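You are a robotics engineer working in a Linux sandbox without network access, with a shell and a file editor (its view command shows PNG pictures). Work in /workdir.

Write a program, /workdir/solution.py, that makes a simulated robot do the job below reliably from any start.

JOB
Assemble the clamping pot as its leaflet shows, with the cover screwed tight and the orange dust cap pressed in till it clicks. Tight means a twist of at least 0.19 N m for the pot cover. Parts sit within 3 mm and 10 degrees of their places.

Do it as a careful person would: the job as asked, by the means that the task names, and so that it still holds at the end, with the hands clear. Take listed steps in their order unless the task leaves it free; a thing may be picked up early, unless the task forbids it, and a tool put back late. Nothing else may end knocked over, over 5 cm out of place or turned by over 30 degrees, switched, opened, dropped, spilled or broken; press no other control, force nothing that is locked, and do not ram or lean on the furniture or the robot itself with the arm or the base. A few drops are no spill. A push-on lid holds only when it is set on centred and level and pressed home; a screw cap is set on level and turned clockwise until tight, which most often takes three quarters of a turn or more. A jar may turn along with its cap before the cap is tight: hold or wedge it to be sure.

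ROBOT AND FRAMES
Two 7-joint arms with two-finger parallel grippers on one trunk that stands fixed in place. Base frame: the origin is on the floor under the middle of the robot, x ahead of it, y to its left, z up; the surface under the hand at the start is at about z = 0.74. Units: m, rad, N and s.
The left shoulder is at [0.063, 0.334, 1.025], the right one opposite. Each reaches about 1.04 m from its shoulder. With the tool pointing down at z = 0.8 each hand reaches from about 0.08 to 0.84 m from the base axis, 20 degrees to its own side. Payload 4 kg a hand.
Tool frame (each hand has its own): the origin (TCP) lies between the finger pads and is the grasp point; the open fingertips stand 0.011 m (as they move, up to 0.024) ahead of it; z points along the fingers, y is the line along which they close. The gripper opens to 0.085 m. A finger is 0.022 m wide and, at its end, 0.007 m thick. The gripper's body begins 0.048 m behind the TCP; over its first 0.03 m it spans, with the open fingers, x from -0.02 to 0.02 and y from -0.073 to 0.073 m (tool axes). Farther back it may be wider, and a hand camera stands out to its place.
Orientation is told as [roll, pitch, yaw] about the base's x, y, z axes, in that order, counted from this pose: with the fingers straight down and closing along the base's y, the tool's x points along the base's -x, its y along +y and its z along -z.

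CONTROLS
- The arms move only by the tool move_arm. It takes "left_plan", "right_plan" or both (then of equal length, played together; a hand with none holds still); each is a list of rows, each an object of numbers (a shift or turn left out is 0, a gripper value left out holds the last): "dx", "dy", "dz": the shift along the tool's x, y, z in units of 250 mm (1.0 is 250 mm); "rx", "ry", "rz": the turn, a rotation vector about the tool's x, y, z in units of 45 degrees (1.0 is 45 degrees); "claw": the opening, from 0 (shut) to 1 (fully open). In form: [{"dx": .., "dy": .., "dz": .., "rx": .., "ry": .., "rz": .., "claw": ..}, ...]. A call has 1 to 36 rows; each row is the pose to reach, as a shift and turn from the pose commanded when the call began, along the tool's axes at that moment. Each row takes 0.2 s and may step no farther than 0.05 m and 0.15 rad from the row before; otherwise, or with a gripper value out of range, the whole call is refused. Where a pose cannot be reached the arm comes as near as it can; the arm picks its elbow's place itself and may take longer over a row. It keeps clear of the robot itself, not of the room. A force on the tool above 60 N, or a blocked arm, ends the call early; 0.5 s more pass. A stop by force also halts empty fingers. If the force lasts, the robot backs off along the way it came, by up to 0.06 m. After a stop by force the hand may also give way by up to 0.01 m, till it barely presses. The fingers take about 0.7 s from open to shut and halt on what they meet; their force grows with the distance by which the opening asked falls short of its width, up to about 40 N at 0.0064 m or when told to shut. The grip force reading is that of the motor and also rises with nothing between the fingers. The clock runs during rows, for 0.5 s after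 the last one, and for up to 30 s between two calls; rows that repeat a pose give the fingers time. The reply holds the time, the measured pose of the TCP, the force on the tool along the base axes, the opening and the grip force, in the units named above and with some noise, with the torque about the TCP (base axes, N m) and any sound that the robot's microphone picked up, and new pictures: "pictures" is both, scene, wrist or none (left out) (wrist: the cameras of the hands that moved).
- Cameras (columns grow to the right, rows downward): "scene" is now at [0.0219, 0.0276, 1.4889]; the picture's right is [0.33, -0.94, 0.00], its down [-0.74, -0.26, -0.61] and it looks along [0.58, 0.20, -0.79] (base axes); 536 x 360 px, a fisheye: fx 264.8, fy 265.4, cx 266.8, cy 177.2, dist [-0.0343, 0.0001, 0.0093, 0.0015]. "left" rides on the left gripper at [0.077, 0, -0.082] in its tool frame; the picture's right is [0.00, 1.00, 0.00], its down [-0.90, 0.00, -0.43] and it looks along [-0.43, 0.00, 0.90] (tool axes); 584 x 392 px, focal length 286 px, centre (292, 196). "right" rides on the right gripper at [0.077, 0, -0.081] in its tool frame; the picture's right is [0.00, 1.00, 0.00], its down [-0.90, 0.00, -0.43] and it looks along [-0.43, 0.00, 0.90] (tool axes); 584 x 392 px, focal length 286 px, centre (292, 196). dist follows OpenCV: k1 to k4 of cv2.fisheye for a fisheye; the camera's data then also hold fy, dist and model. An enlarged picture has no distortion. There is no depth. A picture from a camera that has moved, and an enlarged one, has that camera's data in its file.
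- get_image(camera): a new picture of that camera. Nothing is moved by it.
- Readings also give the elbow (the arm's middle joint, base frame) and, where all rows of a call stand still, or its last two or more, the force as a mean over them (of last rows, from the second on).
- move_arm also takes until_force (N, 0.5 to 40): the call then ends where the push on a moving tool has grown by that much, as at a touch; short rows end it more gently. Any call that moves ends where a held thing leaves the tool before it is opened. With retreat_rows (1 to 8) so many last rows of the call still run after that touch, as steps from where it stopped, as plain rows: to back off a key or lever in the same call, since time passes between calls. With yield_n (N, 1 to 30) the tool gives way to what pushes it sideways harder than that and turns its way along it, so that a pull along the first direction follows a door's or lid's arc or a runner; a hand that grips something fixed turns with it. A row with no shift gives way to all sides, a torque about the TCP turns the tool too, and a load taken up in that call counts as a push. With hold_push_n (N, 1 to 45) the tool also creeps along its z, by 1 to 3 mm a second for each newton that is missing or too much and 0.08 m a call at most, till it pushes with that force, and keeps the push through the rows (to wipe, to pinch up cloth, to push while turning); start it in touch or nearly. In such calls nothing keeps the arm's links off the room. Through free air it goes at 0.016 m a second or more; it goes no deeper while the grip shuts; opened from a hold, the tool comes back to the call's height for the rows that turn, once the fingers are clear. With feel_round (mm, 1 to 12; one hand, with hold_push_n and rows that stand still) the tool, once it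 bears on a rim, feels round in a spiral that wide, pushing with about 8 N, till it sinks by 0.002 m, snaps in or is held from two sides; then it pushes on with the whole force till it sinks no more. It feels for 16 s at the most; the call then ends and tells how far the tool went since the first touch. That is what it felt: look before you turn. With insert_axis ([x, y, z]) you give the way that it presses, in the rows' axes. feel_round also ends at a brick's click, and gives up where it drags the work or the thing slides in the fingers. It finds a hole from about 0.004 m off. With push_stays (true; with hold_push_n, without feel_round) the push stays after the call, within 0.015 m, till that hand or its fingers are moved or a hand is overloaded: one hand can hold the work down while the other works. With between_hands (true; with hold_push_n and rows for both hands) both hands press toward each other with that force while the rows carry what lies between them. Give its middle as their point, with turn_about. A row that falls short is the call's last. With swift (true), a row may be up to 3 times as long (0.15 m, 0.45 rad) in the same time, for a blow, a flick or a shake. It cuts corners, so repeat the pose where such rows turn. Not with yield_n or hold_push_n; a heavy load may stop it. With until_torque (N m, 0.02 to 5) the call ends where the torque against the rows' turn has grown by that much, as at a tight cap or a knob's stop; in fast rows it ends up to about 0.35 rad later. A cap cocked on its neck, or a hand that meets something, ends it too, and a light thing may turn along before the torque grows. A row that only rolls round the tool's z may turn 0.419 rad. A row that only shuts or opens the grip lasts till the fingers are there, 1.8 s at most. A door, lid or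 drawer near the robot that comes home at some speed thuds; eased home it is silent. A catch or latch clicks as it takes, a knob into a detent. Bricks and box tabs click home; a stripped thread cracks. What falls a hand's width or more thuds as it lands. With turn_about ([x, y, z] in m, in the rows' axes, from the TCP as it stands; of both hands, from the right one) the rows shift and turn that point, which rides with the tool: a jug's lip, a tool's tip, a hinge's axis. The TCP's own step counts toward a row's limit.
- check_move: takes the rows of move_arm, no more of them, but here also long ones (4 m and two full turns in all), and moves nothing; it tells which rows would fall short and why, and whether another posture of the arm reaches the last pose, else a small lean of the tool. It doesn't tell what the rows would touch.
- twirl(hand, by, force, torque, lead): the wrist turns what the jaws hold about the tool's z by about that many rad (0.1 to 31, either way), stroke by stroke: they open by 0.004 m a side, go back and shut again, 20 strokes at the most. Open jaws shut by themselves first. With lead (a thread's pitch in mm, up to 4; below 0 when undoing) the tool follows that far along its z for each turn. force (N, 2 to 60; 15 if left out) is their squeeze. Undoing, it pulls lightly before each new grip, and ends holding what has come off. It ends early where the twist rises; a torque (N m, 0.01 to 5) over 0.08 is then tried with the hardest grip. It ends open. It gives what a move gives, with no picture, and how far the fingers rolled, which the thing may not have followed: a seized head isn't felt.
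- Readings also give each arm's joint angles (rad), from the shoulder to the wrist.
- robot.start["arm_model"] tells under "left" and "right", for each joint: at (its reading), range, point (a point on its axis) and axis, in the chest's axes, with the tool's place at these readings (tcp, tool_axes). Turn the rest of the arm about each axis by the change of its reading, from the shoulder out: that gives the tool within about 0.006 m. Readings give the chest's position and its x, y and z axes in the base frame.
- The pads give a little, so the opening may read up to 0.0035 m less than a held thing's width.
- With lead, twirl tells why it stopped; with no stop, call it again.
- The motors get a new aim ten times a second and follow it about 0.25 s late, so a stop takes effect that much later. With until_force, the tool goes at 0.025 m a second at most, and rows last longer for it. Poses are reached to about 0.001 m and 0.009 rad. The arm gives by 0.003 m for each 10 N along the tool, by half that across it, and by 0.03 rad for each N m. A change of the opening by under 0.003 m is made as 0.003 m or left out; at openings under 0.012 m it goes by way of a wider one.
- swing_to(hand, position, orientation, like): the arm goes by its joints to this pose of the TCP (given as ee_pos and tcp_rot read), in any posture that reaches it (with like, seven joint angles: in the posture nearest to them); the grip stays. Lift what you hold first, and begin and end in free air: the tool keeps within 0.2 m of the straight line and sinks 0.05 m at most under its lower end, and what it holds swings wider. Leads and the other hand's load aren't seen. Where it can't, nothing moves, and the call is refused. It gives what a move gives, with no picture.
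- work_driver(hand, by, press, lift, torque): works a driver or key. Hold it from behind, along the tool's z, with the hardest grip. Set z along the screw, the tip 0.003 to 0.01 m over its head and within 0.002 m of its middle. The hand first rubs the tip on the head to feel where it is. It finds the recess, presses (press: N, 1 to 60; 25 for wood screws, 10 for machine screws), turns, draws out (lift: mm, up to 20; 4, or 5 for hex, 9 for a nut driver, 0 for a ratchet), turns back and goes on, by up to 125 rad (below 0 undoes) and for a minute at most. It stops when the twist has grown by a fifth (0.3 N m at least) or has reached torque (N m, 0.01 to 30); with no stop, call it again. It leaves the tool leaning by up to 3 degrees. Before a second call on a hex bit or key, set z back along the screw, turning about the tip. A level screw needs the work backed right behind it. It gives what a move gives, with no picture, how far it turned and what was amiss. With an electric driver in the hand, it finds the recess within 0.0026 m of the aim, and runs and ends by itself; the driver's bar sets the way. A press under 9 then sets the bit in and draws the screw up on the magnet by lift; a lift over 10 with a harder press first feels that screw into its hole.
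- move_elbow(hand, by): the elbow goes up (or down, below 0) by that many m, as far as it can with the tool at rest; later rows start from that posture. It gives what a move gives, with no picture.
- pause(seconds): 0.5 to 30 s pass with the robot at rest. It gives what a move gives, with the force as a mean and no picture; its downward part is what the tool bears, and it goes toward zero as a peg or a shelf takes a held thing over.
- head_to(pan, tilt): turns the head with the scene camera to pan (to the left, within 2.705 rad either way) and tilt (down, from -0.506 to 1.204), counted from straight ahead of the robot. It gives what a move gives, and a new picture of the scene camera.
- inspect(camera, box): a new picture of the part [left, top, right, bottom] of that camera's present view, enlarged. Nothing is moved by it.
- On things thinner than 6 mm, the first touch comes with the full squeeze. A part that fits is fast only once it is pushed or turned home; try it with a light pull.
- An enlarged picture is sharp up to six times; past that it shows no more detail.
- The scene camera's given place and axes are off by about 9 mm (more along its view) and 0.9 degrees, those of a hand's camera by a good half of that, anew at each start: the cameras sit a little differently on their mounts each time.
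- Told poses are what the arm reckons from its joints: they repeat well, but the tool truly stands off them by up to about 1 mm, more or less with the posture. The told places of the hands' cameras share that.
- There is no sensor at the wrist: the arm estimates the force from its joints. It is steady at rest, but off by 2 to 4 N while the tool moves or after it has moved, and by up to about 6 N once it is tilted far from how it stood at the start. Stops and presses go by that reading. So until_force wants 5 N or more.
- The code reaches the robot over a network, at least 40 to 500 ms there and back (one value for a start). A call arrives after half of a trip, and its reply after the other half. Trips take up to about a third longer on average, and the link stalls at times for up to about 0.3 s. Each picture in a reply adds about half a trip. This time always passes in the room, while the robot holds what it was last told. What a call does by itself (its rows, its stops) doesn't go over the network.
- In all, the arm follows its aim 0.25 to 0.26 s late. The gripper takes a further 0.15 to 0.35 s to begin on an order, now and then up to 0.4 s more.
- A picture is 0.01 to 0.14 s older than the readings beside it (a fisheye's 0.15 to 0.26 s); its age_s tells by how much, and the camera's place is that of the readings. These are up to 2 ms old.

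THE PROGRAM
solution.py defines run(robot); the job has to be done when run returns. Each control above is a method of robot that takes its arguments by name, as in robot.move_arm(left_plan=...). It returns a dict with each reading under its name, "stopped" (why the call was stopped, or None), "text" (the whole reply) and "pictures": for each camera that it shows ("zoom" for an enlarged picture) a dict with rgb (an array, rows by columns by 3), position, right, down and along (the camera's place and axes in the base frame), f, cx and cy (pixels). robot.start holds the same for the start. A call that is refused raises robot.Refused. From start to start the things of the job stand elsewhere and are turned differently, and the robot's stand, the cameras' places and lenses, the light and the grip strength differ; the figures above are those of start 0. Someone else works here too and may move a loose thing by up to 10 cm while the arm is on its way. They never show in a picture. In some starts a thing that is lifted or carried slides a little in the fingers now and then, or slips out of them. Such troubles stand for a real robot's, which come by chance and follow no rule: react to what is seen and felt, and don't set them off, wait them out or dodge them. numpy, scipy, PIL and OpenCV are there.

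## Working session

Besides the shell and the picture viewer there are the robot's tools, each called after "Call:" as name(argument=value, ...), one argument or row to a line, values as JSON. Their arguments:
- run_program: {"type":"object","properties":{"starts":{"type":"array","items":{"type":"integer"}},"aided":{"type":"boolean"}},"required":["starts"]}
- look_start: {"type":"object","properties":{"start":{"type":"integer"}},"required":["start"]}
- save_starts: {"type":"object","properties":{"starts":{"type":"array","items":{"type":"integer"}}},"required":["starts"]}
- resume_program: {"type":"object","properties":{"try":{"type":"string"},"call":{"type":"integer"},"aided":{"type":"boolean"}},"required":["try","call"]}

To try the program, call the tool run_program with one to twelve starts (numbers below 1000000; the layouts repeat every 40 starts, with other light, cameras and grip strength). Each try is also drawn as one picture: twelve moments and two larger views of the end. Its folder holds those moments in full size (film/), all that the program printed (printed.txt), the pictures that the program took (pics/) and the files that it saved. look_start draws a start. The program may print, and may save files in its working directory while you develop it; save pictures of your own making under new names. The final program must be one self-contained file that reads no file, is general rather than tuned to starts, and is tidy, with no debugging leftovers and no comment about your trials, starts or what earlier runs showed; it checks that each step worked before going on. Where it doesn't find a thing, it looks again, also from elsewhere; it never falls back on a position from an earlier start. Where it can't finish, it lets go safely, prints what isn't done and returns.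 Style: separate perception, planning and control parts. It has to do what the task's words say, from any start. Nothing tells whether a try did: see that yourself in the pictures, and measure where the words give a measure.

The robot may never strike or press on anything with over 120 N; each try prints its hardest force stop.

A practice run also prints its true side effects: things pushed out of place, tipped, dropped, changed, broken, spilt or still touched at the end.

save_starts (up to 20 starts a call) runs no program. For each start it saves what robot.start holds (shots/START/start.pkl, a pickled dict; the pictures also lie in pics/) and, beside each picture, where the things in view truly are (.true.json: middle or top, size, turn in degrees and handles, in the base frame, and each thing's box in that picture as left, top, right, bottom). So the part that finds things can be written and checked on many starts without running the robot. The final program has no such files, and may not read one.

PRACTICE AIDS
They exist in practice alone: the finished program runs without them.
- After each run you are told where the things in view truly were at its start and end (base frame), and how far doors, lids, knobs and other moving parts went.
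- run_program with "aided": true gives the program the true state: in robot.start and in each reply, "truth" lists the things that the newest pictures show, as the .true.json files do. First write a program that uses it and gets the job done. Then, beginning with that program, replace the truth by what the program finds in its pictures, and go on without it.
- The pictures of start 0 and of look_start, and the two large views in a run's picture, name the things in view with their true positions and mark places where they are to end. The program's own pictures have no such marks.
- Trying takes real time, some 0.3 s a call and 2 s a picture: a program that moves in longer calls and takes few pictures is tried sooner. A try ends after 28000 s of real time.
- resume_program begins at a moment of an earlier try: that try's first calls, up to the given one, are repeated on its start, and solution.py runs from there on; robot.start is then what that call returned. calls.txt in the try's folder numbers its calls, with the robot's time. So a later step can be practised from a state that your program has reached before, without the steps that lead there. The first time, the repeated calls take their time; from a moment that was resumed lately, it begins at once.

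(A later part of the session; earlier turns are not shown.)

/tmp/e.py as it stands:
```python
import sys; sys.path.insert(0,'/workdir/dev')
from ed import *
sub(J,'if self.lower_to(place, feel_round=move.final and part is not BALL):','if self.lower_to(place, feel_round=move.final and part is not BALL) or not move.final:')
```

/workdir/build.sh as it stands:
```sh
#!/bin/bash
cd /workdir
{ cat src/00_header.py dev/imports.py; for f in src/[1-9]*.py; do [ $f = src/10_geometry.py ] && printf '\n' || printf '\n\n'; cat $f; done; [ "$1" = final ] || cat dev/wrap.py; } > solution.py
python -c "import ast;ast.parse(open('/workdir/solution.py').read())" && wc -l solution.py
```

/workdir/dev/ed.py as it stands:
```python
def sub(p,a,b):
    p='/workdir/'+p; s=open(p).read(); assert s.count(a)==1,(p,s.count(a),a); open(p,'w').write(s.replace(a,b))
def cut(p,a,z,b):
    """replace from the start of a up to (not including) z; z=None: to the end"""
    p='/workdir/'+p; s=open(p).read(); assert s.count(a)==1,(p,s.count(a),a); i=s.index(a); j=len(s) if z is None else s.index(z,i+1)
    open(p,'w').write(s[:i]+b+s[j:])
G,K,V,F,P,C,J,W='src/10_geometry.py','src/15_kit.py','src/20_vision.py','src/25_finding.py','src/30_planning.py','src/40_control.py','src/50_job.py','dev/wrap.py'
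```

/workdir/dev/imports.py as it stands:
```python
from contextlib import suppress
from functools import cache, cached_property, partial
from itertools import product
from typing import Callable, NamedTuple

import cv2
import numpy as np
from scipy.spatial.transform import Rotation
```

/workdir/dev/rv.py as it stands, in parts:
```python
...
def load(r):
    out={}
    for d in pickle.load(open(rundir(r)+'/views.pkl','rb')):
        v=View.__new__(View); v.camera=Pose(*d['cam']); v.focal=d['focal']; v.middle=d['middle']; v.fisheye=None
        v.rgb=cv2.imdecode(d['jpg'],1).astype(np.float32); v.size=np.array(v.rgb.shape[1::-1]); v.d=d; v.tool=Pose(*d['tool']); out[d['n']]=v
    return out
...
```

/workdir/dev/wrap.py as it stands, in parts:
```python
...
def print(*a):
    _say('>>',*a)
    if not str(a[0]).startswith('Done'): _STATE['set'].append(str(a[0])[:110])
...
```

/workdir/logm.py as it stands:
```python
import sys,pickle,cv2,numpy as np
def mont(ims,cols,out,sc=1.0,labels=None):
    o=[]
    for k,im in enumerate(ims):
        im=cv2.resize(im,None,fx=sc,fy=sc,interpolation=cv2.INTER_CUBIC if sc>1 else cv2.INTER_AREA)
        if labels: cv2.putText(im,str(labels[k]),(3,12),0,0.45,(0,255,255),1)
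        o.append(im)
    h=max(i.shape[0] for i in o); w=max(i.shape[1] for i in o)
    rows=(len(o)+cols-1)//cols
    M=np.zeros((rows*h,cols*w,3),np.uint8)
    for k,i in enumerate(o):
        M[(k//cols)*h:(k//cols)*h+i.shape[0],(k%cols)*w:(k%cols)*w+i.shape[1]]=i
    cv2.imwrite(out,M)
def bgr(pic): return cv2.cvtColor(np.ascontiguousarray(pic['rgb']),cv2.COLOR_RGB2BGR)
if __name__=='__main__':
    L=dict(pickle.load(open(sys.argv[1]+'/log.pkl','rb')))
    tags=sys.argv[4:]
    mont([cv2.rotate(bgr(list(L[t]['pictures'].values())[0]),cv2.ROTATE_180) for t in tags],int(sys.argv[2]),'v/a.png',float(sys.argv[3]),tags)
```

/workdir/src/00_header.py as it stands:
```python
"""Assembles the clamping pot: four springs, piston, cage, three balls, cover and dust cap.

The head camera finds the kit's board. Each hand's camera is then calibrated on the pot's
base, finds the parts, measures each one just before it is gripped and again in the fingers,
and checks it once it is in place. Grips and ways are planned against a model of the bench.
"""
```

View /workdir/runs/056_start262/film.png

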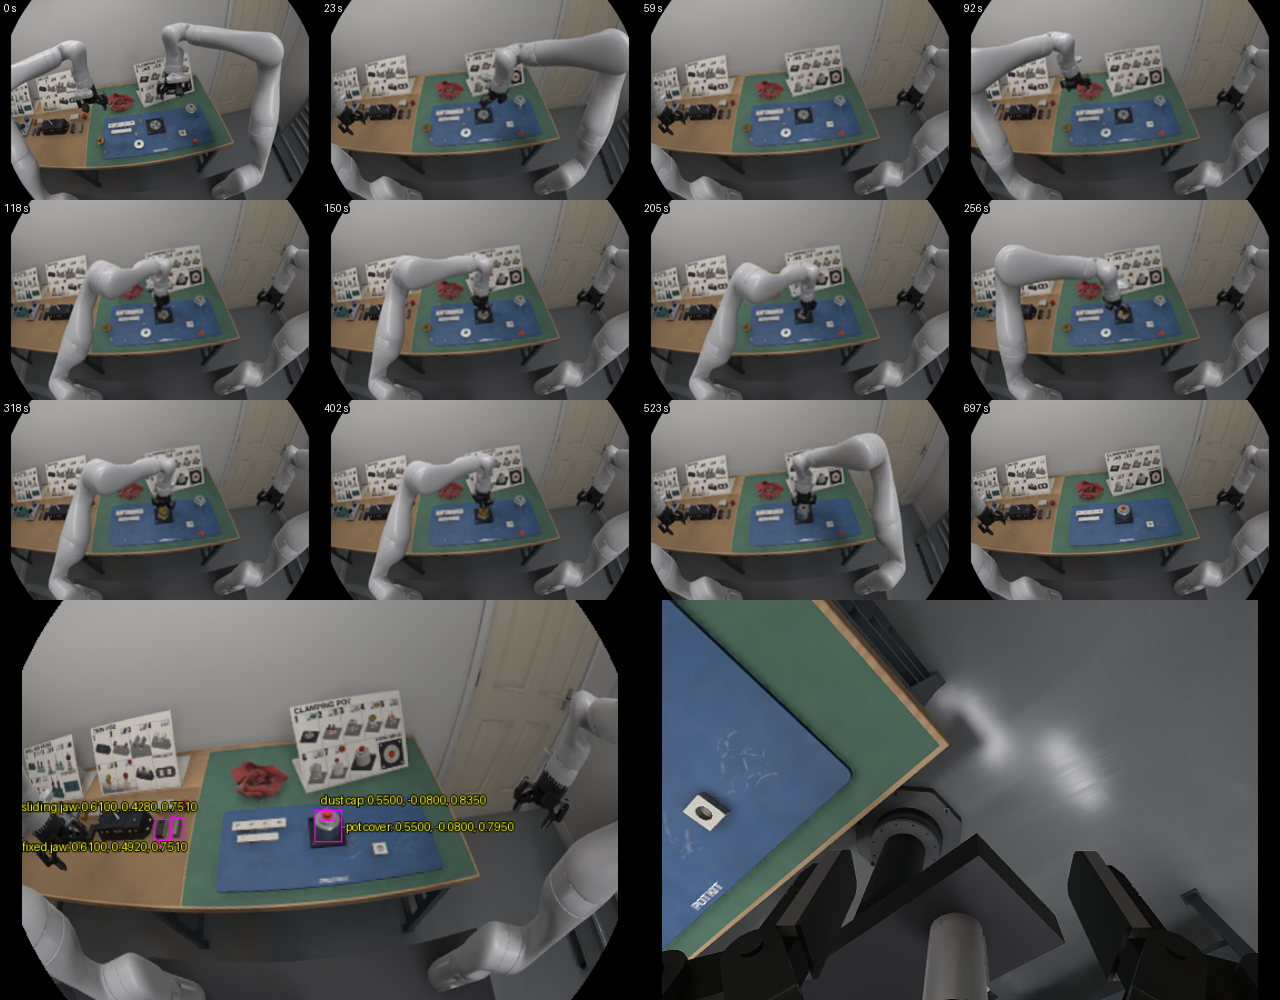

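```bash
cd /workdir && for d in runs/055_* runs/056_*; do echo -n "$d: "; grep "  height" $d/log.txt | awk '{print $4}' | tr '\n' ' '; grep -A0 snap $d/log.txt | awk '{print $1,$2}' | tr '\n' ' '; tail -1 $d/log.txt | awk '{print $2}'| tr '\n' ' '; grep -B12 "Done: press" $d/log.txt | grep feel | tail -2 | awk '{print $4,$6}' | tr '\n' ' '; echo; done; ls runs/056_start262; tail -22 runs/056_start262/calls.txt | cut -c1-250
```

```text
runs/055_start224: 0.4 0.6 628.0 #315 #321 True 3.6 False -0.3 
runs/055_start225: 0.4 1.6 743.6 #368 #383 False 3.2 False -0.2 
runs/055_start226: 0.3 2.0 641.5 #310 #325 False 3.2 False -0.4 
runs/055_start227: 0.4 0.3 689.4 #310 #316 True 3.7 False -0.3 
runs/055_start228: 0.4 0.8 609.2 #305 #322 False 1.8 False -0.8 
runs/055_start229: 0.3 0.8 699.1 #354 #360 False 2.3 False -0.7 
runs/055_start230: 0.1 1.7 691.1 #310 #325 False 3.2 False -0.4 
runs/055_start231: 0.4 0.7 761.2 #360 #366 False 3.0 False -0.1 
runs/055_start232: 0.4 1.1 729.8 #330 #336 True 3.8 False -0.5 
runs/055_start233: 0.4 0.6 736.9 #363 #369 False 3.0 False -0.2 
runs/055_start234: 0.5 0.8 764.5 #346 #352 False 3.0 False -0.3 
runs/055_start235: 0.3 1.3 873.0 #435 #448 False 3.3 False -0.2 
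runs/056_start236: -0.1 1.0 682.1 #330 #336 False 3.2 False -0.5 
runs/056_start237: 0.3 0.6 802.5 #336 #342 False 3.4 False -0.9 
runs/056_start238: 0.6 1.9 701.5 #304 #319 False 3.0 False -0.1 
runs/056_start239: 0.1 0.7 728.4 #320 #326 False 3.2 False 0.0 
runs/056_start240: 0.4 0.9 680.1 #321 #327 False 3.0 False -1.1 
runs/056_start241: 0.2 0.4 671.9 #322 #328 False 2.8 False -0.7 
runs/056_start242: 0.5 0.5 762.2 #361 #367 False 3.2 False -0.4 
runs/056_start243: 0.6 1.2 683.5 #328 #334 True 3.6 False -0.4 
runs/056_start244: 0.4 1.2 733.4 #330 #336 False 3.2 False -0.1 
runs/056_start246: 0.5 1.1 693.0 #310 #316 False 3.5 False -0.5 
runs/056_start247: 0.5 1.5 803.4 #347 #362 False 3.2 False -1.0 
runs/056_start262: 0.3 2.3 663.8 #315 #330 False 3.4 False 0.0 
calls.txt
film
film.png
log.txt
pics
printed.txt
solution.py
views.pkl
309 656.9 s move_arm
310 657.0 s inspect
311 658.3 s move_arm
312 659.6 s move_arm
313 660.8 s move_arm
314 663.8 s move_arm
315 665.0 s move_arm
316 667.2 s move_arm
317 670.7 s move_arm
318 670.8 s inspect
319 674.5 s move_arm
320 675.7 s move_arm
321 676.9 s move_arm
322 678.2 s move_arm
323 680.6 s move_arm
324 685.7 s move_arm
325 686.9 s move_arm
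326 688.8 s move_arm
327 690.8 s move_arm
328 690.9 s inspect
329 695.6 s move_arm
330 697.1 s swing_to
```

```bash
cd /workdir && cat exp.sh && cat > solution.py <<'E'
import numpy as np
def run(robot):
    s = robot.start
    side = min(("left", "right"), key=lambda k: s[k + "_ee_pos"][2])
    def mv(rows, **k):
        r = robot.move_arm(**{side + "_plan": rows}, **k)
        print(np.round(r[side + "_ee_pos"], 4), np.round(r[side + "_ft_force"], 1), r[side + "_width"], r["stopped"], r.get("heard"))
        return r
    down = s[side + "_ee_pos"][2] - 0.8625
    mv([{"claw": 0.45}] * 3)
    mv([{"dz": down * k / 8 / 0.25} for k in range(1, 9)])
    mv([{"claw": 0}] * 4)
    robot.pause(seconds=1)
    for _ in range(4):
        mv([{"dz": -0.001 / 0.25}] * 3)
    mv([{"claw": 0.45}] * 4)
    mv([{"dz": -0.01 * k / 0.25} for k in range(1, 5)])
E
```

```text
#!/bin/bash
cd /workdir && ./build.sh >/dev/null && cat $1 >> solution.py && python -c "import ast;ast.parse(open('/workdir/solution.py').read())"
```

Call:
resume_program(
  try="056_start262",
  call=328,
)

```text
start 262: the program ran to its end; ended at 709 s after 10 calls; force stops 0; side effects: none; picture: runs/057_start262/film.png
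truly, at the start (base frame, m): die spring middle [0.607, 0.006, 0.759], turned -2.0 degrees; die spring middle [0.41, 0.239, 0.759], turned 139.0 degrees; die spring middle [0.679, 0.201, 0.751], turned -166.0 degrees; die spring middle [0.508, 0.044, 0.759], turned -146.0 degrees; pot piston middle [0.439, 0.034, 0.756], turned 60.0 degrees; ball cage middle [0.493, 0.273, 0.751], turned 113.0 degrees; steel ball middle [0.571, 0.108, 0.754], turned 85.0 degrees; steel ball middle [0.584, 0.165, 0.766], turned 14.0 degrees; steel ball middle [0.401, 0.157, 0.754], turned -100.0 degrees; pot cover middle [0.608, -0.323, 0.783], turned -132.0 degrees; dust cap middle [0.391, -0.284, 0.759], turned 29.0 degrees; clamping pot base middle [0.55, -0.08, 0.772], turned -90.0 degrees; pot kit board middle [0.52, -0.08, 0.75], turned -90.0 degrees; sliding jaw middle [0.61, 0.428, 0.751], turned 92.0 degrees; clamping knob middle [0.697, 0.408, 0.758], turned -90.0 degrees; towel middle [0.796, 0.145, 0.759], its own corners [[0.779, 0.136, 0.741], [0.737, 0.061, 0.752], [0.846, 0.06, 0.741], [0.881, 0.263, 0.741]], 25% lying open
truly, at the end (base frame, m): die spring middle [0.566, -0.065, 0.772], turned 68.0 degrees; die spring middle [0.564, -0.096, 0.772], turned 121.0 degrees; die spring middle [0.535, -0.096, 0.772], turned -107.0 degrees; die spring middle [0.535, -0.065, 0.772], turned -156.0 degrees; pot piston middle [0.55, -0.08, 0.791], turned 60.0 degrees; ball cage middle [0.551, -0.08, 0.799], turned 29.0 degrees; steel ball middle [0.571, -0.08, 0.804], turned -18.0 degrees; steel ball middle [0.541, -0.062, 0.804], turned 14.0 degrees; steel ball middle [0.54, -0.097, 0.804], turned -96.0 degrees; pot cover middle [0.55, -0.08, 0.795], turned -133.0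 degrees; dust cap middle [0.55, -0.08, 0.835], turned 28.0 degrees; clamping pot base middle [0.55, -0.08, 0.772], turned -90.0 degrees; pot kit board middle [0.52, -0.08, 0.75], turned -90.0 degrees; leaflet middle [0.868, -0.211, 0.873], turned -76.0 degrees; towel middle [0.796, 0.145, 0.759], its own corners [[0.779, 0.136, 0.741], [0.737, 0.061, 0.752], [0.846, 0.06, 0.741], [0.881, 0.263, 0.741]], 25% lying open; fixed jaw middle [0.61, 0.492, 0.751], turned 92.0 degrees
[ 0.5495 -0.0796  0.9038] [ 0.   0.1 -1.1] 0.0389 None None
[ 0.5492 -0.0804  0.8623] [1.4 0.3 0.4] 0.0389 None None
[ 0.5492 -0.0802  0.8627] [1.3 1.1 0.7] 0.0221 None None
[ 0.5492 -0.0802  0.8627] [ 2.2  1.4 -1.8] 0.0221 None None
[ 0.5492 -0.0802  0.8627] [ 1.9  1.2 -5.3] 0.0221 None None
[ 0.5492 -0.0802  0.8627] [ 1.5  1.1 -5.9] 0.0221 None None
[ 0.5492 -0.0802  0.8627] [ 1.6  1.4 -8.8] 0.0221 None None
[ 0.5491 -0.08    0.8615] [0.2 0.2 0.5] 0.0384 None None
[ 0.5491 -0.0794  0.9066] [0.7 0.5 0.3] 0.0384 None None
```

```bash
cd /workdir && ./build.sh && ls -lt dev | head -50; ls -d runs/*_start5 runs/*_start45 runs/*_start205 2>/dev/null
```

```text
2134 solution.py
total 140
-rw-r--r-- 1 agent agent 1215 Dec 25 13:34 t_cast.py
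-rw-r--r-- 1 agent agent  668 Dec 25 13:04 e13.py
-rw-r--r-- 1 agent agent 2428 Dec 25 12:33 e12.py
-rw-r--r-- 1 agent agent  783 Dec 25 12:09 t_push.py
-rw-r--r-- 1 agent agent 2078 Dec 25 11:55 e11.py
-rw-r--r-- 1 agent agent 1957 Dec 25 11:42 e8.py
-rw-r--r-- 1 agent agent 2271 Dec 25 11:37 e10.py
-rw-r--r-- 1 agent agent 1773 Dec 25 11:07 e9.py
-rw-r--r-- 1 agent agent 2040 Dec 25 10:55 e6.py
-rw-r--r-- 1 agent agent 1365 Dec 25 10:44 e7.py
-rw-r--r-- 1 agent agent 1496 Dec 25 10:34 e5.py
-rw-r--r-- 1 agent agent  232 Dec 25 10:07 imports.py
-rw-r--r-- 1 agent agent  758 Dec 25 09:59 e4.py
-rw-r--r-- 1 agent agent 1147 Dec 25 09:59 t_cap.py
-rw-r--r-- 1 agent agent 5561 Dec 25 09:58 wrap.py
-rw-r--r-- 1 agent agent  586 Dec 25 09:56 e3.py
-rw-r--r-- 1 agent agent  984 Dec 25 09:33 reach.py
-rw-r--r-- 1 agent agent 1276 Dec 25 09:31 e2.py
-rw-r--r-- 1 agent agent 1343 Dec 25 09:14 t_hand.py
-rw-r--r-- 1 agent agent  897 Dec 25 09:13 inh.py
-rw-r--r-- 1 agent agent  475 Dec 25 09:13 last.py
-rw-r--r-- 1 agent agent 1736 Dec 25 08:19 e1.py
-rw-r--r-- 1 agent agent  562 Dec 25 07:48 ed.py
-rw-r--r-- 1 agent agent 1737 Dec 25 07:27 rv.py
-rw-r--r-- 1 agent agent 1977 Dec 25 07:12 t_plan.py
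-rw-r--r-- 1 agent agent 8908 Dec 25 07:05 cal.pkl
-rw-r--r-- 1 agent agent 3134 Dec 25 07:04 t_find.py
-rw-r--r-- 1 agent agent 1844 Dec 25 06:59 base.py
-rw-r--r-- 1 agent agent  273 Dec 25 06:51 data.py
-rw-r--r-- 1 agent agent 2645 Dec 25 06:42 collect.py
-rw-r--r-- 1 agent agent  284 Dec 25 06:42 show.py
-rw-r--r-- 1 agent agent 4040 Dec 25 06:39 arm0.py
runs/011_start5
runs/015_start5
runs/016_start5
runs/019_start5
runs/020_start5
runs/021_start5
runs/035_start5
runs/036_start5
runs/037_start5
runs/038_start5
runs/039_start5
runs/040_start5
runs/041_start5
runs/042_start5
runs/043_start45
runs/044_start45
runs/045_start5
runs/046_start5
runs/047_start5
runs/048_start5
runs/050_start5
runs/051_start5
```

```bash
cd /workdir && for e in 8 9 10 11 12; do echo "=== e$e"; cat dev/e$e.py; done
```

```text
=== e8

def _run(robot):
    job=Job(robot); job.prepare()
    B=_STATE['B']; off=np.r_[(B-job.bench.base.p)[:2],0]
    hole=job.bench.base.apply([.045,.145,.012])
    job.use(job.arms[1]); arm=job.arm
    def tr():
        v=arm.look(hole,0.12); t=min((t for t in v.rec['truth'] if t['name']=='steel ball'),key=lambda t:gap(t['centre'],hole))
        b=t['centre']-off-hole; _STATE['out']=np.linalg.norm(b)>.006
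        return 'b%s/%s'%(_r(b,0),t['tilt'])
    for yaw,d,beta,roll,st,down,lat in TRIALS:
        u=heading(yaw); R=attitude(yaw,np.radians(beta))@turn([np.radians(roll),0,0]); dz=0
        c=min((np.array([-.011,s*lat*MM,tip_ahead(0)]) for s in (-1,1)),key=lambda c:c@R[2])
        T=lambda a,z:Pose(hole+u*a*MM+UP*(z+dz)*MM,R)@Pose(-c)
        def E():
            e=arm.pose.apply(c)-hole; return np.array([e@u*1000,e[2]*1000-dz])
        try:
            job.travel(T(-11,15),0.); arm.go(T(-11,5)); arm.home_in(T(-11,5)); arm.feel_to(T(0,-5).p[2],.7*MM,6); dz=(arm.pose.p[2]-T(0,0).p[2])*1000
            al=np.radians(max(beta,28)); k=np.array([np.cos(al/2),-np.sin(al/2)])*d
            arm.play([T(-11,0)]*2); arm.play(between(arm.reach,arm.aim,T(-6+d,-2.5),1*MM)); arm.play(between(arm.reach,arm.aim,T(-6+d,-down),1.5*MM)+[T(-6+d,-down)]*2,swift=False); F=np.round(arm.read('ft_force')[2])
            e=E(); step=np.array([np.sin(al),1+np.cos(al)]); top=e+2.0*step; piv=top+11.5*k/d
            path=[e+k+h*step for h in np.arange(0,2.01,.1)]+[piv+(11.5-d)*np.array([-np.cos(a),np.sin(a)]) for a in np.arange(al/2,2.0,.2/(11.5-d))]
            path=path[::int(st/.2)]+path[-1:]
            arm.play([T(*p) for p in path[1:]+path[-1:]*2])
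            arm.rise(.02); t=tr(); _b.print(t if _STATE['out'] else t.split('/')[1],end=' ')
        except Setback as e: _b.print('  ',e,tr())
        if _STATE.get('out'): break
y=np.pi/2
TRIALS=[(w,3,b,20,2,10,l) for w,b in [(y,24),(y,29),(np.pi+.5,27),(2.4,27),(2.0,27)] for l in (4.6,5.2,5.8,6.4)]
=== e9

def _run(robot):
    job=Job(robot); job.prepare()
    B=_STATE['B']; off=np.r_[(B-job.bench.base.p)[:2],0]
    job.use(job.arms[1]); arm=job.arm
    seen=min((s for s in job.bench.loose if s.part is BALL),key=lambda s:gap(s.pose.p,[.666,.284]))
    m=plan_set_aside(job.bench,[arm],seen,grips_from_above); job.look_down(seen.pose.p,BALL)
    job.travel(m.pick.raised(.04),.022); job.take(m); job.put(m); P=[m.goal.p]; job.bench.loose=[s for s in job.bench.loose if gap(s.pose.p,P[0])>.02]
    def loc():
        v=arm.look(P[0],0.12); t=min((t for t in v.rec['truth'] if t['name']=='steel ball'),key=lambda t:gap(t['centre'],P[0])); P[0]=t['centre']-off; P[0][2]=.754
    for pitch,s,hs in [(0,11,(-1,0,.5,1,1.5,2,2.5)),(50,0.5,(-1,0,.5,1,1.5,2,2.5))]:
        yaw=np.pi-.2; R=attitude(yaw,np.radians(pitch)); dz=0
        T=lambda z:Pose(P[0]+heading(yaw)*s*MM+UP*(z*MM+dz),R)@Pose([11*MM,0,-tip_ahead(.012)])
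        job.travel(T(25),0.022); loc(); arm.go(T(8)); arm.home_in(T(8)); arm.feel_to(T(-16).p[2],.7*MM,6); arm.play([arm.aim]*2)
        dz=arm.pose.p[2]-T(-6).p[2]; _b.print('\np%d touch %.1f'%(pitch,dz*1000),end=' | ')
        for h in hs:
            arm.go(arm.aim.at_height(T(15).p[2]),width=.022); loc(); arm.go(T(8)); arm.home_in(T(8)); arm.go(T(h),.003); arm.home_in(T(h))
            hh=h+(arm.pose.p[2]-T(h).p[2])*1000; w=0
            try:
                arm.set_fingers(0.); w=arm.width; h2=h+(arm.pose.p[2]-T(h).p[2])*1000
                if w>.008: arm.go(arm.aim.raised(.003),.003); arm.play([arm.aim]*5)
            except Setback: h2=h+(arm.pose.p[2]-T(h).p[2])*1000
            _b.print('h%.1f>%.1f w%.1f -> %.1f'%(hh,h2,w*1000,arm.width*1000),end=' | ')
            if arm.width>.008: arm.go(T(h+.3),.003)
            arm.set_fingers(.022)
=== e10

def _run(robot):
    job=Job(robot); job.prepare()
    B=_STATE['B']; off=np.r_[(B-job.bench.base.p)[:2],0]
    hole=job.bench.base.apply([.045,.145,.012])
    job.use(job.arms[1]); arm=job.arm
    def tr():
        v=arm.look(hole,0.12); t=min((t for t in v.rec['truth'] if t['name']=='steel ball'),key=lambda t:gap(t['centre'],hole))
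        b=t['centre']-off-hole; _STATE['out']=np.linalg.norm(b)>.006
        return 'b%s/%s'%(_r(b,0),t['tilt'])
    for yaw,d,beta,roll,st,down,lat in TRIALS:
        u=heading(yaw); R=attitude(yaw,np.radians(beta))@turn([np.radians(roll),0,0]); dz=0
        c=min((np.array([-.011,s*lat*MM,tip_ahead(0)]) for s in (-1,1)),key=lambda c:c@R[2])
        T=lambda a,z:Pose(hole+u*a*MM+UP*(z+dz)*MM,R)@Pose(-c)
        def E():
            e=arm.pose.apply(c)-hole; return np.array([e@u*1000,e[2]*1000-dz])
        try:
            job.travel(T(-11,15),0.); arm.go(T(-11,5)); arm.home_in(T(-11,5)); arm.feel_to(T(0,-5).p[2],.7*MM,6); dz=(arm.pose.p[2]-T(0,0).p[2])*1000
            al=np.radians(max(beta,28)); k=np.array([np.cos(al/2),-np.sin(al/2)])*d
            arm.play([T(-11,0)]*2); arm.play(between(arm.reach,arm.aim,T(-6+d,-2.5),1*MM)); arm.play(between(arm.reach,arm.aim,T(-6+d,-down),1.5*MM)+[T(-6+d,-down)]*2,swift=False); F=np.round(arm.read('ft_force')[2])
            e=E(); step=np.array([np.sin(al),1+np.cos(al)]); top=e+2.0*step; piv=top+11.5*k/d
            path=[e+k+h*step for h in np.arange(0,2.01,.1)]+[piv+(11.5-d)*np.array([-np.cos(a),np.sin(a)]) for a in np.arange(al/2,2.0,.2/(11.5-d))]
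            path=path[::int(st/.2)]+path[-1:]
            arm.play([T(*p) for p in path[:1]*2]); _b.print(tr(),np.round(E(),1),end=' | ')
            for p in path[4:19]:
                arm.play([T(*p)]); t=tr(); F_=np.array(arm.read('ft_force')); L=(arm.pose.apply(c)-hole)@cross(UP,u)*1000
                _b.print(t[1:].replace('.0','').replace(' ',''),'%.1f,%.1f,%.1f'%(*E(),L),'F%.0f,%.0f'%(F_@u,F_[2]),end=' | ')
                if F_@u>-1.5: break
            arm.rise(.02); _b.print(round(yaw,1),d,beta,roll,st,down,lat,np.round(e,1),F,tr())
        except Setback as e: _b.print('  ',e,tr())
        if _STATE.get('out'): break
y=np.pi/2
TRIALS=[(y,4,26,20,.4,10,3.9),(y,4,26,20,.4,10,4.6),(y,4,26,10,.4,10,3.2)]
=== e11

def _run(robot):
    job=Job(robot); job.prepare()
    B=_STATE['B']; off=np.r_[(B-job.bench.base.p)[:2],0]
    hole=job.bench.base.apply([.045,.145,.012])
    job.use(job.arms[1]); arm=job.arm
    def tr():
        v=arm.look(hole,0.12); t=min((t for t in v.rec['truth'] if t['name']=='steel ball'),key=lambda t:gap(t['centre'],hole))
        b=t['centre']-off-hole; _STATE['out']=np.linalg.norm(b)>.006
        return 'b%s/%s'%(_r(b,0),t['tilt'])
    for yaw,d,beta,roll,st,down,lat in TRIALS:
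        u=heading(yaw); R=attitude(yaw,np.radians(beta))@turn([np.radians(roll),0,0]); dz=0
        c=min((np.array([-.011,s*lat*MM,tip_ahead(0)]) for s in (-1,1)),key=lambda c:c@R[2])
        T=lambda a,z:Pose(hole+u*a*MM+UP*(z+dz)*MM,R)@Pose(-c)
        def E():
            e=arm.pose.apply(c)-hole; return np.array([e@u*1000,e[2]*1000-dz])
        try:
            job.travel(T(-11,15),0.); arm.go(T(-11,5)); arm.home_in(T(-11,5)); arm.feel_to(T(0,-5).p[2],.7*MM,6); dz=(arm.pose.p[2]-T(0,0).p[2])*1000
            al=np.radians(max(beta,28)); k=np.array([np.cos(al/2),-np.sin(al/2)])*d
            arm.play([T(-11,0)]*2); arm.play(between(arm.reach,arm.aim,T(-6+d,-2.5),1*MM)); arm.play(between(arm.reach,arm.aim,T(-6+d,-down),1.5*MM)+[T(-6+d,-down)]*2,swift=False); F=np.round(arm.read('ft_force')[2])
            e=E(); step=np.array([np.sin(al),1+np.cos(al)]); top=e+2.0*step; piv=top+11.5*k/d
            path=[e+k+h*step for h in np.arange(0,2.01,.1)]+[piv+(11.5-d)*np.array([-np.cos(a),np.sin(a)]) for a in np.arange(al/2,2.0,.2/(11.5-d))]
            arm.play([T(*(e+k))]*2); g=e+k+st[0]*np.array([np.cos(np.radians(st[1])),np.sin(np.radians(st[1]))])
            arm.play([T(*g)]*3,swift=True)
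            arm.rise(.02); t=tr(); _b.print((yaw,d,st,t) if _STATE['out'] else t.split('/')[1],end=' ')
        except Setback as e: _b.print('  ',e,tr())
        if _STATE.get('out'): break
y=np.pi/2
TRIALS=[(w,d,27,20,(L,el),10,4.9) for w in (y,np.pi+.4) for d,L,el in [(3,40,70),(3,40,55),(1.5,40,60),(3,100,75),(3,100,60),(1.5,100,50),(6,100,80),(6,100,65),(2,100,40)]]
=== e12

def _run(robot):
    job=Job(robot); job.prepare(); job.fit_springs(); job.fit_piston(); job.fit_cage()
    B=_STATE['B']; off=np.r_[(B-job.bench.base.p)[:2],0]
    seen=min((s for s in job.bench.loose if s.part is BALL),key=lambda s:gap(s.pose.p,[.592,.096]))
    holes=[job.bench.base.apply([.045,.145+.045*k,.012]) for k in range(4)]; hole=min(holes,key=lambda h:gap(h,seen.pose.p))
    solids=job.bench.solids(without=seen)
    def ball(arm):
        v=arm.look(hole,0.08); c=[t for t in v.rec['truth'] if t['name']=='steel ball']
        if not c: return None
        return np.round((min(c,key=lambda t:gap(t['centre'],hole))['centre']-off-hole)*1000,0).tolist()
    HP=hand_points(.02,.011); HP=HP[HP[:,2]<-.005]
    for pitch in PITCH:
        def T(yaw,s,z): # lowest corner z mm over the rack top, s mm beyond the ball
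            return Pose(hole-heading(yaw)*s*MM+UP*z*MM,attitude(yaw,np.radians(pitch)))@Pose([11*MM,0,-tip_ahead(.011)])
        opts=[(a.reach.strain(T(y,4,0)),float(clearance(solids,[T(y,4,0)],HP,.012)[0]),a.side,y) for a in job.arms for y in YAWS]
        opts=sorted((o for o in opts if np.isfinite(o[0]) and o[1]>.001),key=lambda o:o[0]-o[1]*1000)
        if not opts: _b.print('p',pitch,'none'); continue
        _,_,side,yaw=opts[0]; arm=[a for a in job.arms if a.side==side][0]; job.use(arm)
        _b.print('\np',pitch,side,round(np.degrees(yaw)),np.round(opts[0][:2],3))
        try:
          for s,w,press in TRIALS:
            job.travel(T(yaw,s,30),.02); arm.go(T(yaw,s,8)); arm.home_in(T(yaw,s,8)); arm.feel_to(T(yaw,s,-5).p[2],.7*MM,6)
            z=lambda:(arm.pose.p[2]-T(yaw,s,0).p[2])*1000
            z0=z(); arm.play([arm.aim.at_height(arm.pose.p[2]-press*MM)]*3); z1=z(); f1=arm.read('ft_force')[2]
            try:
                arm.play([arm.aim]*2,w*MM); w1=arm.width; z2=z(); g=arm.read('grip_force')
                arm.play([arm.aim.raised(k*.002) for k in (1,2,3,4,4,4)])
            except Setback as e: _b.print(str(e)[:20],end=' ')
            b=ball(arm)
            _b.print('s%.0f w%.1f pr%.1f: touch %.1f %.1f F%.0f shut w%.1f z%.1f g%.0f -> w%.1f z%.1f'%(s,w,press,z0,z1,f1,w1*1000,z2,g,arm.width*1000,z()),b)
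            if b and b[2]>1: arm.go(T(yaw,s,z1+.5),.002)
            arm.set_fingers(.02); arm.rise(.015)
        except Setback as e: _b.print('SET',e); arm.rise(.04)
PITCH=(75,78,80)
TRIALS=[(4,9.3,0),(4,8.3,0),(3,8.8,0),(5,8.8,0.5),(4,7,1.5)]
```

Call:
run_program(
  starts=[249,289,329,369,252,292],
)

```text
start 249: the program ran to its end; ended at 861 s after 397 calls; force stops 0; side effects: none; picture: runs/058_start249/film.png
truly, at the start (base frame, m): die spring middle [0.55, 0.143, 0.759], turned 0.0 degrees; die spring middle [0.597, 0.176, 0.751], turned 150.0 degrees; die spring middle [0.539, 0.108, 0.759], turned 141.0 degrees; die spring middle [0.419, 0.058, 0.759], turned 164.0 degrees; pot piston middle [0.454, 0.14, 0.756], turned -42.0 degrees; ball cage middle [0.486, -0.02, 0.753], turned 81.0 degrees; steel ball middle [0.628, -0.103, 0.754], turned 128.0 degrees; steel ball middle [0.609, -0.065, 0.754], turned 132.0 degrees; pot cover middle [0.561, -0.286, 0.783], turned -87.0 degrees; dust cap middle [0.665, -0.326, 0.759], turned 139.0 degrees; clamping pot base middle [0.55, -0.18, 0.772], turned -90.0 degrees; pot kit board middle [0.52, -0.18, 0.75], turned -90.0 degrees; sliding jaw middle [0.61, 0.328, 0.751], turned 92.0 degrees; clamping knob middle [0.697, 0.308, 0.758], turned -90.0 degrees; fixed jaw middle [0.61, 0.392, 0.751], turned 92.0 degrees; leaflet middle [0.801, -0.347, 0.873], turned -90.0 degrees
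truly, at the end (base frame, m): die spring middle [0.535, -0.195, 0.772], turned 9.0 degrees; die spring middle [0.565, -0.195, 0.772], turned -124.0 degrees; die spring middle [0.535, -0.165, 0.772], turned -22.0 degrees; die spring middle [0.565, -0.165, 0.772], turned 154.0 degrees; pot piston middle [0.55, -0.18, 0.791], turned -51.0 degrees; ball cage middle [0.551, -0.181, 0.799], turned 29.0 degrees; steel ball middle [0.571, -0.181, 0.804], turned 128.0 degrees; steel ball middle [0.541, -0.163, 0.804], turned 72.0 degrees; pot cover middle [0.55, -0.18, 0.795], turned -87.0 degrees; dust cap middle [0.55, -0.18, 0.834], turned 129.0 degrees; fixed jaw middle [0.61, 0.392, 0.751], turned 92.0 degrees
Setback: the part slipped out of the fingers

start 289: the program ran to its end; ended at 598 s after 319 calls; force stops 0; side effects: none; picture: runs/058_start289/film.png
truly, at the start (base frame, m): die spring middle [0.55, 0.143, 0.759], turned 0.0 degrees; die spring middle [0.597, 0.176, 0.751], turned 150.0 degrees; die spring middle [0.539, 0.108, 0.759], turned 141.0 degrees; die spring middle [0.419, 0.058, 0.759], turned 164.0 degrees; pot piston middle [0.454, 0.14, 0.756], turned -42.0 degrees; ball cage middle [0.486, -0.02, 0.753], turned 81.0 degrees; steel ball middle [0.628, -0.103, 0.754], turned 128.0 degrees; steel ball middle [0.609, -0.065, 0.754], turned 132.0 degrees; pot cover middle [0.561, -0.286, 0.783], turned -87.0 degrees; dust cap middle [0.665, -0.326, 0.759], turned 139.0 degrees; clamping pot base middle [0.55, -0.18, 0.772], turned -90.0 degrees; pot kit board middle [0.52, -0.18, 0.75], turned -90.0 degrees; sliding jaw middle [0.61, 0.328, 0.751], turned 92.0 degrees; clamping knob middle [0.697, 0.308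, 0.758], turned -90.0 degrees; fixed jaw middle [0.61, 0.392, 0.751], turned 92.0 degrees
truly, at the end (base frame, m): die spring middle [0.535, -0.195, 0.772], turned 0.0 degrees; die spring middle [0.566, -0.196, 0.772], turned -121.0 degrees; die spring middle [0.535, -0.165, 0.772], turned 61.0 degrees; die spring middle [0.565, -0.165, 0.772], turned 153.0 degrees; pot piston middle [0.55, -0.18, 0.791], turned -52.0 degrees; ball cage middle [0.551, -0.18, 0.799], turned 30.0 degrees; steel ball middle [0.571, -0.18, 0.804], turned 119.0 degrees; steel ball middle [0.54, -0.162, 0.804], turned 61.0 degrees; pot cover middle [0.561, -0.286, 0.783], turned -87.0 degrees; dust cap middle [0.665, -0.326, 0.759], turned 139.0 degrees; fixed jaw middle [0.61, 0.392, 0.751], turned 92.0 degrees
Setback: the fingers closed to 2 mm on the ball; Not done: put the three balls into the cage; screw the cover tight; press the dust cap in (no loose ball is to

start 329: the program ran to its end; ended at 644 s after 321 calls; force stops 0; side effects: none; picture: runs/058_start329/film.png
truly, at the start (base frame, m): die spring middle [0.55, 0.143, 0.759], turned 0.0 degrees; die spring middle [0.597, 0.176, 0.751], turned 150.0 degrees; die spring middle [0.539, 0.108, 0.759], turned 141.0 degrees; die spring middle [0.419, 0.058, 0.759], turned 164.0 degrees; pot piston middle [0.454, 0.14, 0.756], turned -42.0 degrees; ball cage middle [0.486, -0.02, 0.753], turned 81.0 degrees; steel ball middle [0.628, -0.103, 0.754], turned 128.0 degrees; steel ball middle [0.609, -0.065, 0.754], turned 132.0 degrees; pot cover middle [0.561, -0.286, 0.783], turned -87.0 degrees; dust cap middle [0.665, -0.326, 0.759], turned 139.0 degrees; clamping pot base middle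 [0.55, -0.18, 0.772], turned -90.0 degrees; pot kit board middle [0.52, -0.18, 0.75], turned -90.0 degrees; sliding jaw middle [0.61, 0.328, 0.751], turned 92.0 degrees; fixed jaw middle [0.61, 0.392, 0.751], turned 92.0 degrees; clamping knob middle [0.697, 0.308, 0.758], turned -90.0 degrees; aluminium billet middle [0.701, 0.39, 0.757], turned 2.0 degrees
truly, at the end (base frame, m): die spring middle [0.535, -0.195, 0.772], turned 9.0 degrees; die spring middle [0.566, -0.195, 0.772], turned -121.0 degrees; die spring middle [0.535, -0.165, 0.772], turned 62.0 degrees; die spring middle [0.565, -0.165, 0.772], turned 154.0 degrees; pot piston middle [0.55, -0.18, 0.791], turned -51.0 degrees; ball cage middle [0.551, -0.18, 0.799], turned 30.0 degrees; steel ball middle [0.541, -0.162, 0.804], turned 119.0 degrees; steel ball middle [0.541, -0.197, 0.804], turned 74.0 degrees; pot cover middle [0.561, -0.286, 0.783], turned -87.0 degrees; dust cap middle [0.665, -0.326, 0.759], turned 139.0 degrees; fixed jaw middle [0.61, 0.392, 0.751], turned 92.0 degrees
Setback: the fingers closed to 0 mm on the ball; Not done: put the three balls into the cage; screw the cover tight; press the dust cap in (no loose ball is to

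start 369: the program ran to its end; ended at 622 s after 326 calls; force stops 0; side effects: none; picture: runs/058_start369/film.png
truly, at the start (base frame, m): die spring middle [0.55, 0.143, 0.759], turned 0.0 degrees; die spring middle [0.597, 0.176, 0.751], turned 150.0 degrees; die spring middle [0.539, 0.108, 0.759], turned 141.0 degrees; die spring middle [0.419, 0.058, 0.759], turned 164.0 degrees; pot piston middle [0.454, 0.14, 0.756], turned -42.0 degrees; ball cage middle [0.486, -0.02, 0.753], turned 81.0 degrees; steel ball middle [0.628, -0.103, 0.754], turned 128.0 degrees; steel ball middle [0.609, -0.065, 0.754], turned 132.0 degrees; pot cover middle [0.561, -0.286, 0.783], turned -87.0 degrees; dust cap middle [0.665, -0.326, 0.759], turned 139.0 degrees; clamping pot base middle [0.55, -0.18, 0.772], turned -90.0 degrees; pot kit board middle [0.52, -0.18, 0.75], turned -90.0 degrees; sliding jaw middle [0.61, 0.328, 0.751], turned 92.0 degrees; clamping knob middle [0.697, 0.308, 0.758], turned -90.0 degrees; fixed jaw middle [0.61, 0.392, 0.751], turned 92.0 degrees; aluminium billet middle [0.701, 0.39, 0.757], turned 2.0 degrees
truly, at the end (base frame, m): die spring middle [0.535, -0.195, 0.772], turned -1.0 degrees; die spring middle [0.565, -0.196, 0.772], turned -122.0 degrees; die spring middle [0.535, -0.164, 0.772], turned 61.0 degrees; die spring middle [0.566, -0.165, 0.772], turned 154.0 degrees; pot piston middle [0.55, -0.18, 0.791], turned -52.0 degrees; ball cage middle [0.551, -0.18, 0.799], turned 30.0 degrees; steel ball middle [0.571, -0.18, 0.804], turned 128.0 degrees; steel ball middle [0.541, -0.163, 0.804], turned 72.0 degrees; pot cover middle [0.561, -0.286, 0.783], turned -87.0 degrees; fixed jaw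 middle [0.61, 0.392, 0.751], turned 92.0 degrees
Setback: the fingers closed to 0 mm on the ball; Not done: put the three balls into the cage; screw the cover tight; press the dust cap in (no loose ball is to

start 252: the program ran to its end; ended at 942 s after 401 calls; force stops 0; side effects: none; picture: runs/058_start252/film.png
truly, at the start (base frame, m): die spring middle [0.601, 0.341, 0.759], turned -172.0 degrees; die spring middle [0.562, 0.372, 0.751], turned 79.0 degrees; die spring middle [0.66, 0.373, 0.751], turned -83.0 degrees; die spring middle [0.627, 0.129, 0.759], turned 119.0 degrees; pot piston middle [0.463, 0.337, 0.756], turned -55.0 degrees; ball cage middle [0.469, 0.138, 0.753], turned -17.0 degrees; steel ball middle [0.543, 0.104, 0.754], turned -36.0 degrees; steel ball middle [0.613, 0.383, 0.746], turned -10.0 degrees; pot cover middle [0.571, -0.269, 0.783], turned 124.0 degrees; dust cap middle [0.639, -0.087, 0.759], turned -88.0 degrees; pot kit board middle [0.52, 0.02, 0.75], turned -90.0 degrees; clamping pot base middle [0.55, 0.02, 0.772], turned -90.0 degrees; sliding jaw middle [0.61, 0.528, 0.751], turned 92.0 degrees; fixed jaw middle [0.61, 0.592, 0.751], turned 92.0 degrees; clamping knob middle [0.697, 0.508, 0.758], turned -90.0 degrees; aluminium billet middle [0.701, 0.59, 0.757], turned 2.0 degrees
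truly, at the end (base frame, m): die spring middle [0.535, 0.005, 0.772], turned 150.0 degrees; die spring middle [0.536, 0.035, 0.772], turned 37.0 degrees; die spring middle [0.565, 0.005, 0.772], turned -133.0 degrees; die spring middle [0.565, 0.035, 0.772], turned 178.0 degrees; pot piston middle [0.55, 0.02, 0.791], turned -65.0 degrees; ball cage middle [0.55, 0.02, 0.799], turned 31.0 degrees; steel ball middle [0.57, 0.021, 0.804], turned -36.0 degrees; steel ball middle [0.539, 0.037, 0.804], turned -20.0 degrees; pot cover middle [0.55, 0.02, 0.795], turned 128.0 degrees; dust cap middle [0.55, 0.02, 0.834], turned -88.0 degrees; fixed jaw middle [0.61, 0.592, 0.751], turned 92.0 degrees; sliding jaw middle [0.61, 0.528, 0.751], turned 92.0 degrees
Setback: the spring doesn't look as it did from above; Setback: the part slipped out of the fingers

start 292: the program ran to its end; ended at 837 s after 390 calls; force stops 0; side effects: none; picture: runs/058_start292/film.png
truly, at the start (base frame, m): die spring middle [0.601, 0.341, 0.759], turned -172.0 degrees; die spring middle [0.562, 0.372, 0.751], turned 79.0 degrees; die spring middle [0.66, 0.373, 0.751], turned -83.0 degrees; die spring middle [0.627, 0.129, 0.759], turned 119.0 degrees; pot piston middle [0.463, 0.337, 0.756], turned -55.0 degrees; ball cage middle [0.469, 0.138, 0.753], turned -17.0 degrees; steel ball middle [0.543, 0.104, 0.754], turned -36.0 degrees; steel ball middle [0.613, 0.383, 0.746], turned -10.0 degrees; pot cover middle [0.571, -0.269, 0.783], turned 124.0 degrees; dust cap middle [0.639, -0.087, 0.759], turned -88.0 degrees; pot kit board middle [0.52, 0.02, 0.75], turned -90.0 degrees; clamping pot base middle [0.55, 0.02, 0.772], turned -90.0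 degrees; sliding jaw middle [0.61, 0.528, 0.751], turned 92.0 degrees; clamping knob middle [0.697, 0.508, 0.758], turned -90.0 degrees; fixed jaw middle [0.61, 0.592, 0.751], turned 92.0 degrees; aluminium billet middle [0.701, 0.59, 0.757], turned 2.0 degrees
truly, at the end (base frame, m): die spring middle [0.536, 0.035, 0.772], turned 152.0 degrees; die spring middle [0.535, 0.005, 0.772], turned 118.0 degrees; die spring middle [0.565, 0.004, 0.772], turned -126.0 degrees; die spring middle [0.565, 0.035, 0.772], turned 178.0 degrees; pot piston middle [0.55, 0.02, 0.791], turned -66.0 degrees; ball cage middle [0.551, 0.02, 0.799], turned 29.0 degrees; steel ball middle [0.57, 0.02, 0.804], turned -41.0 degrees; steel ball middle [0.541, 0.038, 0.804], turned -10.0 degrees; pot cover middle [0.55, 0.02, 0.795], turned 123.0 degrees; dust cap middle [0.55, 0.02, 0.834], turned -88.0 degrees; fixed jaw middle [0.61, 0.592, 0.751], turned 92.0 degrees; sliding jaw middle [0.61, 0.528, 0.751], turned 92.0 degrees
Setback: the part slipped out of the fingers
```

```bash
cd /workdir && cat dev/rv.py; for s in 249 289 329 369; do echo == $s; grep -A7 "tucked (" runs/058_start$s/log.txt | cut -c1-170 | head -14; done
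```

```text
"""load views.pkl of a run"""
import sys,os,pickle,glob; sys.path.insert(0,'/workdir'); sys.path.insert(0,'/workdir/dev')
for _f in ['/workdir/dev/imports.py']+sorted(glob.glob('/workdir/src/[1-9]*.py')):
    exec(compile(open(_f).read(),_f,'exec'))
from logm import mont
PARTS={p.name:p for p in (SPRING,PISTON,CAGE,BALL,COVER,CAP)}
NAMES={SPRING:'die spring',PISTON:'pot piston',CAGE:'ball cage',BALL:'steel ball',COVER:'pot cover',CAP:'dust cap'}
def rundir(r):
    if os.path.isdir(r): return r
    a,b=r.split('_'); return '/workdir/runs/%03d_start%s'%(int(a),b)
def load(r):
    out={}
    for d in pickle.load(open(rundir(r)+'/views.pkl','rb')):
        v=View.__new__(View); v.camera=Pose(*d['cam']); v.focal=d['focal']; v.middle=d['middle']; v.fisheye=None
        v.rgb=cv2.imdecode(d['jpg'],1).astype(np.float32); v.size=np.array(v.rgb.shape[1::-1]); v.d=d; v.tool=Pose(*d['tool']); out[d['n']]=v
    return out
def overlay(view,items,sc=1,im=None,col=(0,0,255)):
    if im is None: im=cv2.resize(np.clip(view.rgb,0,255).astype(np.uint8)[...,::-1],None,fx=sc,fy=sc,interpolation=cv2.INTER_CUBIC)
    for shape,pose in items:
        for u in (view.project(pose.apply(shape.outline(pose,view.camera.p)[0]))+.5)*sc-.5:
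            if abs(u).max()<5000: cv2.circle(im,(int(u[0]*16),int(u[1]*16)),12,col,-1,cv2.LINE_AA,4)
    return im
if __name__=='__main__':
    cols,sc=int(sys.argv[1]),float(sys.argv[2]); ims=[];lab=[]; plain='-p' in sys.argv
    for a in sys.argv[3:]:
        if a=='-p': continue
        if '_' in a: V=load(a); r=a; continue
        v=V[int(a)]; ims.append(overlay(v,[] if plain else [(PARTS[n],Pose(p,R)) for n,p,R in v.d['items']],sc)); lab.append(r+' '+a)
    mont(ims,cols,'/workdir/v/a.png',1.0,lab)
== 249
 538.2 #277   tucked ('[185.8, 240.2, -2.0] t0 y0', 0.84, '')
 538.2 #278   tucked ('[184.7, 240.8, -2.0] t0 y0', 0.89, '')
 547.2 #280 park right [-0.53, 0.14, 0.22, 1.78, -0.04, 1.22, 0.06]
 560.7 #286   home [-0.6, -0.1, -0.3] 0.005
 562.2 #287   feel False dz 0.8 dxy [0.8, -0.3] F [-1.0, -1.0, -1.0]
 567.6 #289   fingers 0.0 -> 12.0
 572.7 #291   feel False dz -0.2 dxy [0.1, 0.2] F [-0.0, -1.0, -2.0]
 576.4 #293   inhand d [2.8, 0.9, 0.0] rot 0.0 q0.88  
 578.7 #295   inhand d [0.3, -0.8, -0.0] rot 0.0 q0.90  
== 289
 454.8 #256   tucked ('[186.8, 240.0, -2.0] t0 y0', 0.86, '')
 454.8 #257   tucked ('[186.7, 240.4, -2.0] t0 y0', 0.92, '')
 463.2 #259 park right [-0.58, 0.14, 0.16, 1.78, -0.03, 1.22, 0.05]
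 475.6 #265   home [-0.0, -0.5, -0.6] 0.005
 477.0 #266   feel False dz -0.1 dxy [-0.2, -0.2] F [-1.0, -1.0, -1.0]
 486.3 #268   fingers 0.0 -> 1.5
 488.1 #269   fingers 22.0 -> 22.4
 491.4 #270    ! the fingers closed to 2 mm on the ball q [0.42, 1.09, -0.0, 0.96, 0.08, 0.95, -0.45] at [703.0, 61.0, 769.0]
 491.4 #270 >> Setback: the fingers closed to 2 mm on the ball
== 329
 494.7 #258   tucked ('[186.0, 240.4, -2.0] t0 y0', 0.9, '')
 494.7 #259   tucked ('[185.4, 240.0, -2.0] t0 y0', 0.91, '')
 503.7 #261 park right [-0.55, 0.14, 0.21, 1.78, -0.04, 1.23, 0.06]
 516.9 #267   home [0.3, -0.2, -0.2] 0.007
 518.4 #268   feel False dz -0.1 dxy [0.5, 0.0] F [-1.0, -2.0, 1.0]
 523.6 #270   fingers 0.0 -> 0.0
 525.3 #271   fingers 22.0 -> 22.0
 528.8 #272    ! the fingers closed to 0 mm on the ball q [0.4, 1.09, -0.02, 0.96, 0.08, 0.96, -0.41] at [700.0, 61.0, 770.0]
 528.8 #272 >> Setback: the fingers closed to 0 mm on the ball
== 369
 480.7 #265   tucked ('[185.9, 240.2, -2.0] t0 y0', 0.83, '')
 480.7 #266   tucked ('[185.8, 240.8, -2.0] t0 y0', 0.87, '')
 489.2 #268 park right [-0.72, 0.14, 0.01, 1.77, -0.01, 1.23, 0.03]
 500.9 #273   feel False dz -0.0 dxy [0.0, -0.2] F [-1.0, 0.0, 1.0]
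 506.8 #275   fingers 0.0 -> 0.0
 508.4 #276   fingers 22.0 -> 21.8
 511.8 #277    ! the fingers closed to 0 mm on the ball q [0.41, 1.09, -0.02, 0.96, 0.09, 0.96, -0.47] at [700.0, 61.0, 770.0]
 511.8 #277 >> Setback: the fingers closed to 0 mm on the ball
 519.9 #280 park left [-0.54, 0.15, 0.21, 1.77, -0.03, 1.23, 0.06]
```

```bash
cd /workdir && grep -A22 "Setback: the fingers closed" runs/058_start329/log.txt | cut -c1-120; python - <<'E'
import sys; sys.path.insert(0,'dev')
from rv import *
V=load('58_329'); print([k for k in V if k>225])
E
python dev/rv.py 2 1.1 58_329 258 259 -p
```

```text
 528.8 #272 >> Setback: the fingers closed to 0 mm on the ball
 537.1 #275 park left [-0.53, 0.15, 0.22, 1.77, -0.03, 1.22, 0.05]
 540.5 #277   see cov[10.7,-105.6,34.8] q0.9 dus[114.9,-145.7,12.2] q0.8
 544.4 #279   see 
 548.2 #281   see cov[11.4,-105.9,34.7] q0.9
 554.1 #283 park right [-0.52, 0.14, 0.24, 1.78, -0.04, 1.23, 0.07]
 558.6 #285   see 
 562.1 #287   see 
 565.1 #289   see 
 569.0 #291   see 
 572.7 #293   see 
 576.3 #295   see 
 582.8 #297 park left [-0.52, 0.15, 0.24, 1.77, -0.04, 1.23, 0.06]
 586.3 #299   see 
 590.4 #301   see 
 594.8 #303   see dus[115.4,-145.8,11.4] q0.7
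 601.9 #305   tucked None
 605.4 #307   tucked None
 609.9 #309   tucked None
 618.4 #311 park right [-0.54, 0.14, 0.21, 1.78, -0.03, 1.23, 0.05]
 624.5 #313   tucked None
 628.2 #315   tucked None
 631.9 #317   tucked None
[228, 230, 232, 234, 238, 240, 242, 244, 246, 248, 252, 254, 256, 258, 259, 277, 279, 281, 285, 287, 289, 291, 293, 295, 299, 301, 303, 305, 307, 309, 313, 315, 317]
```

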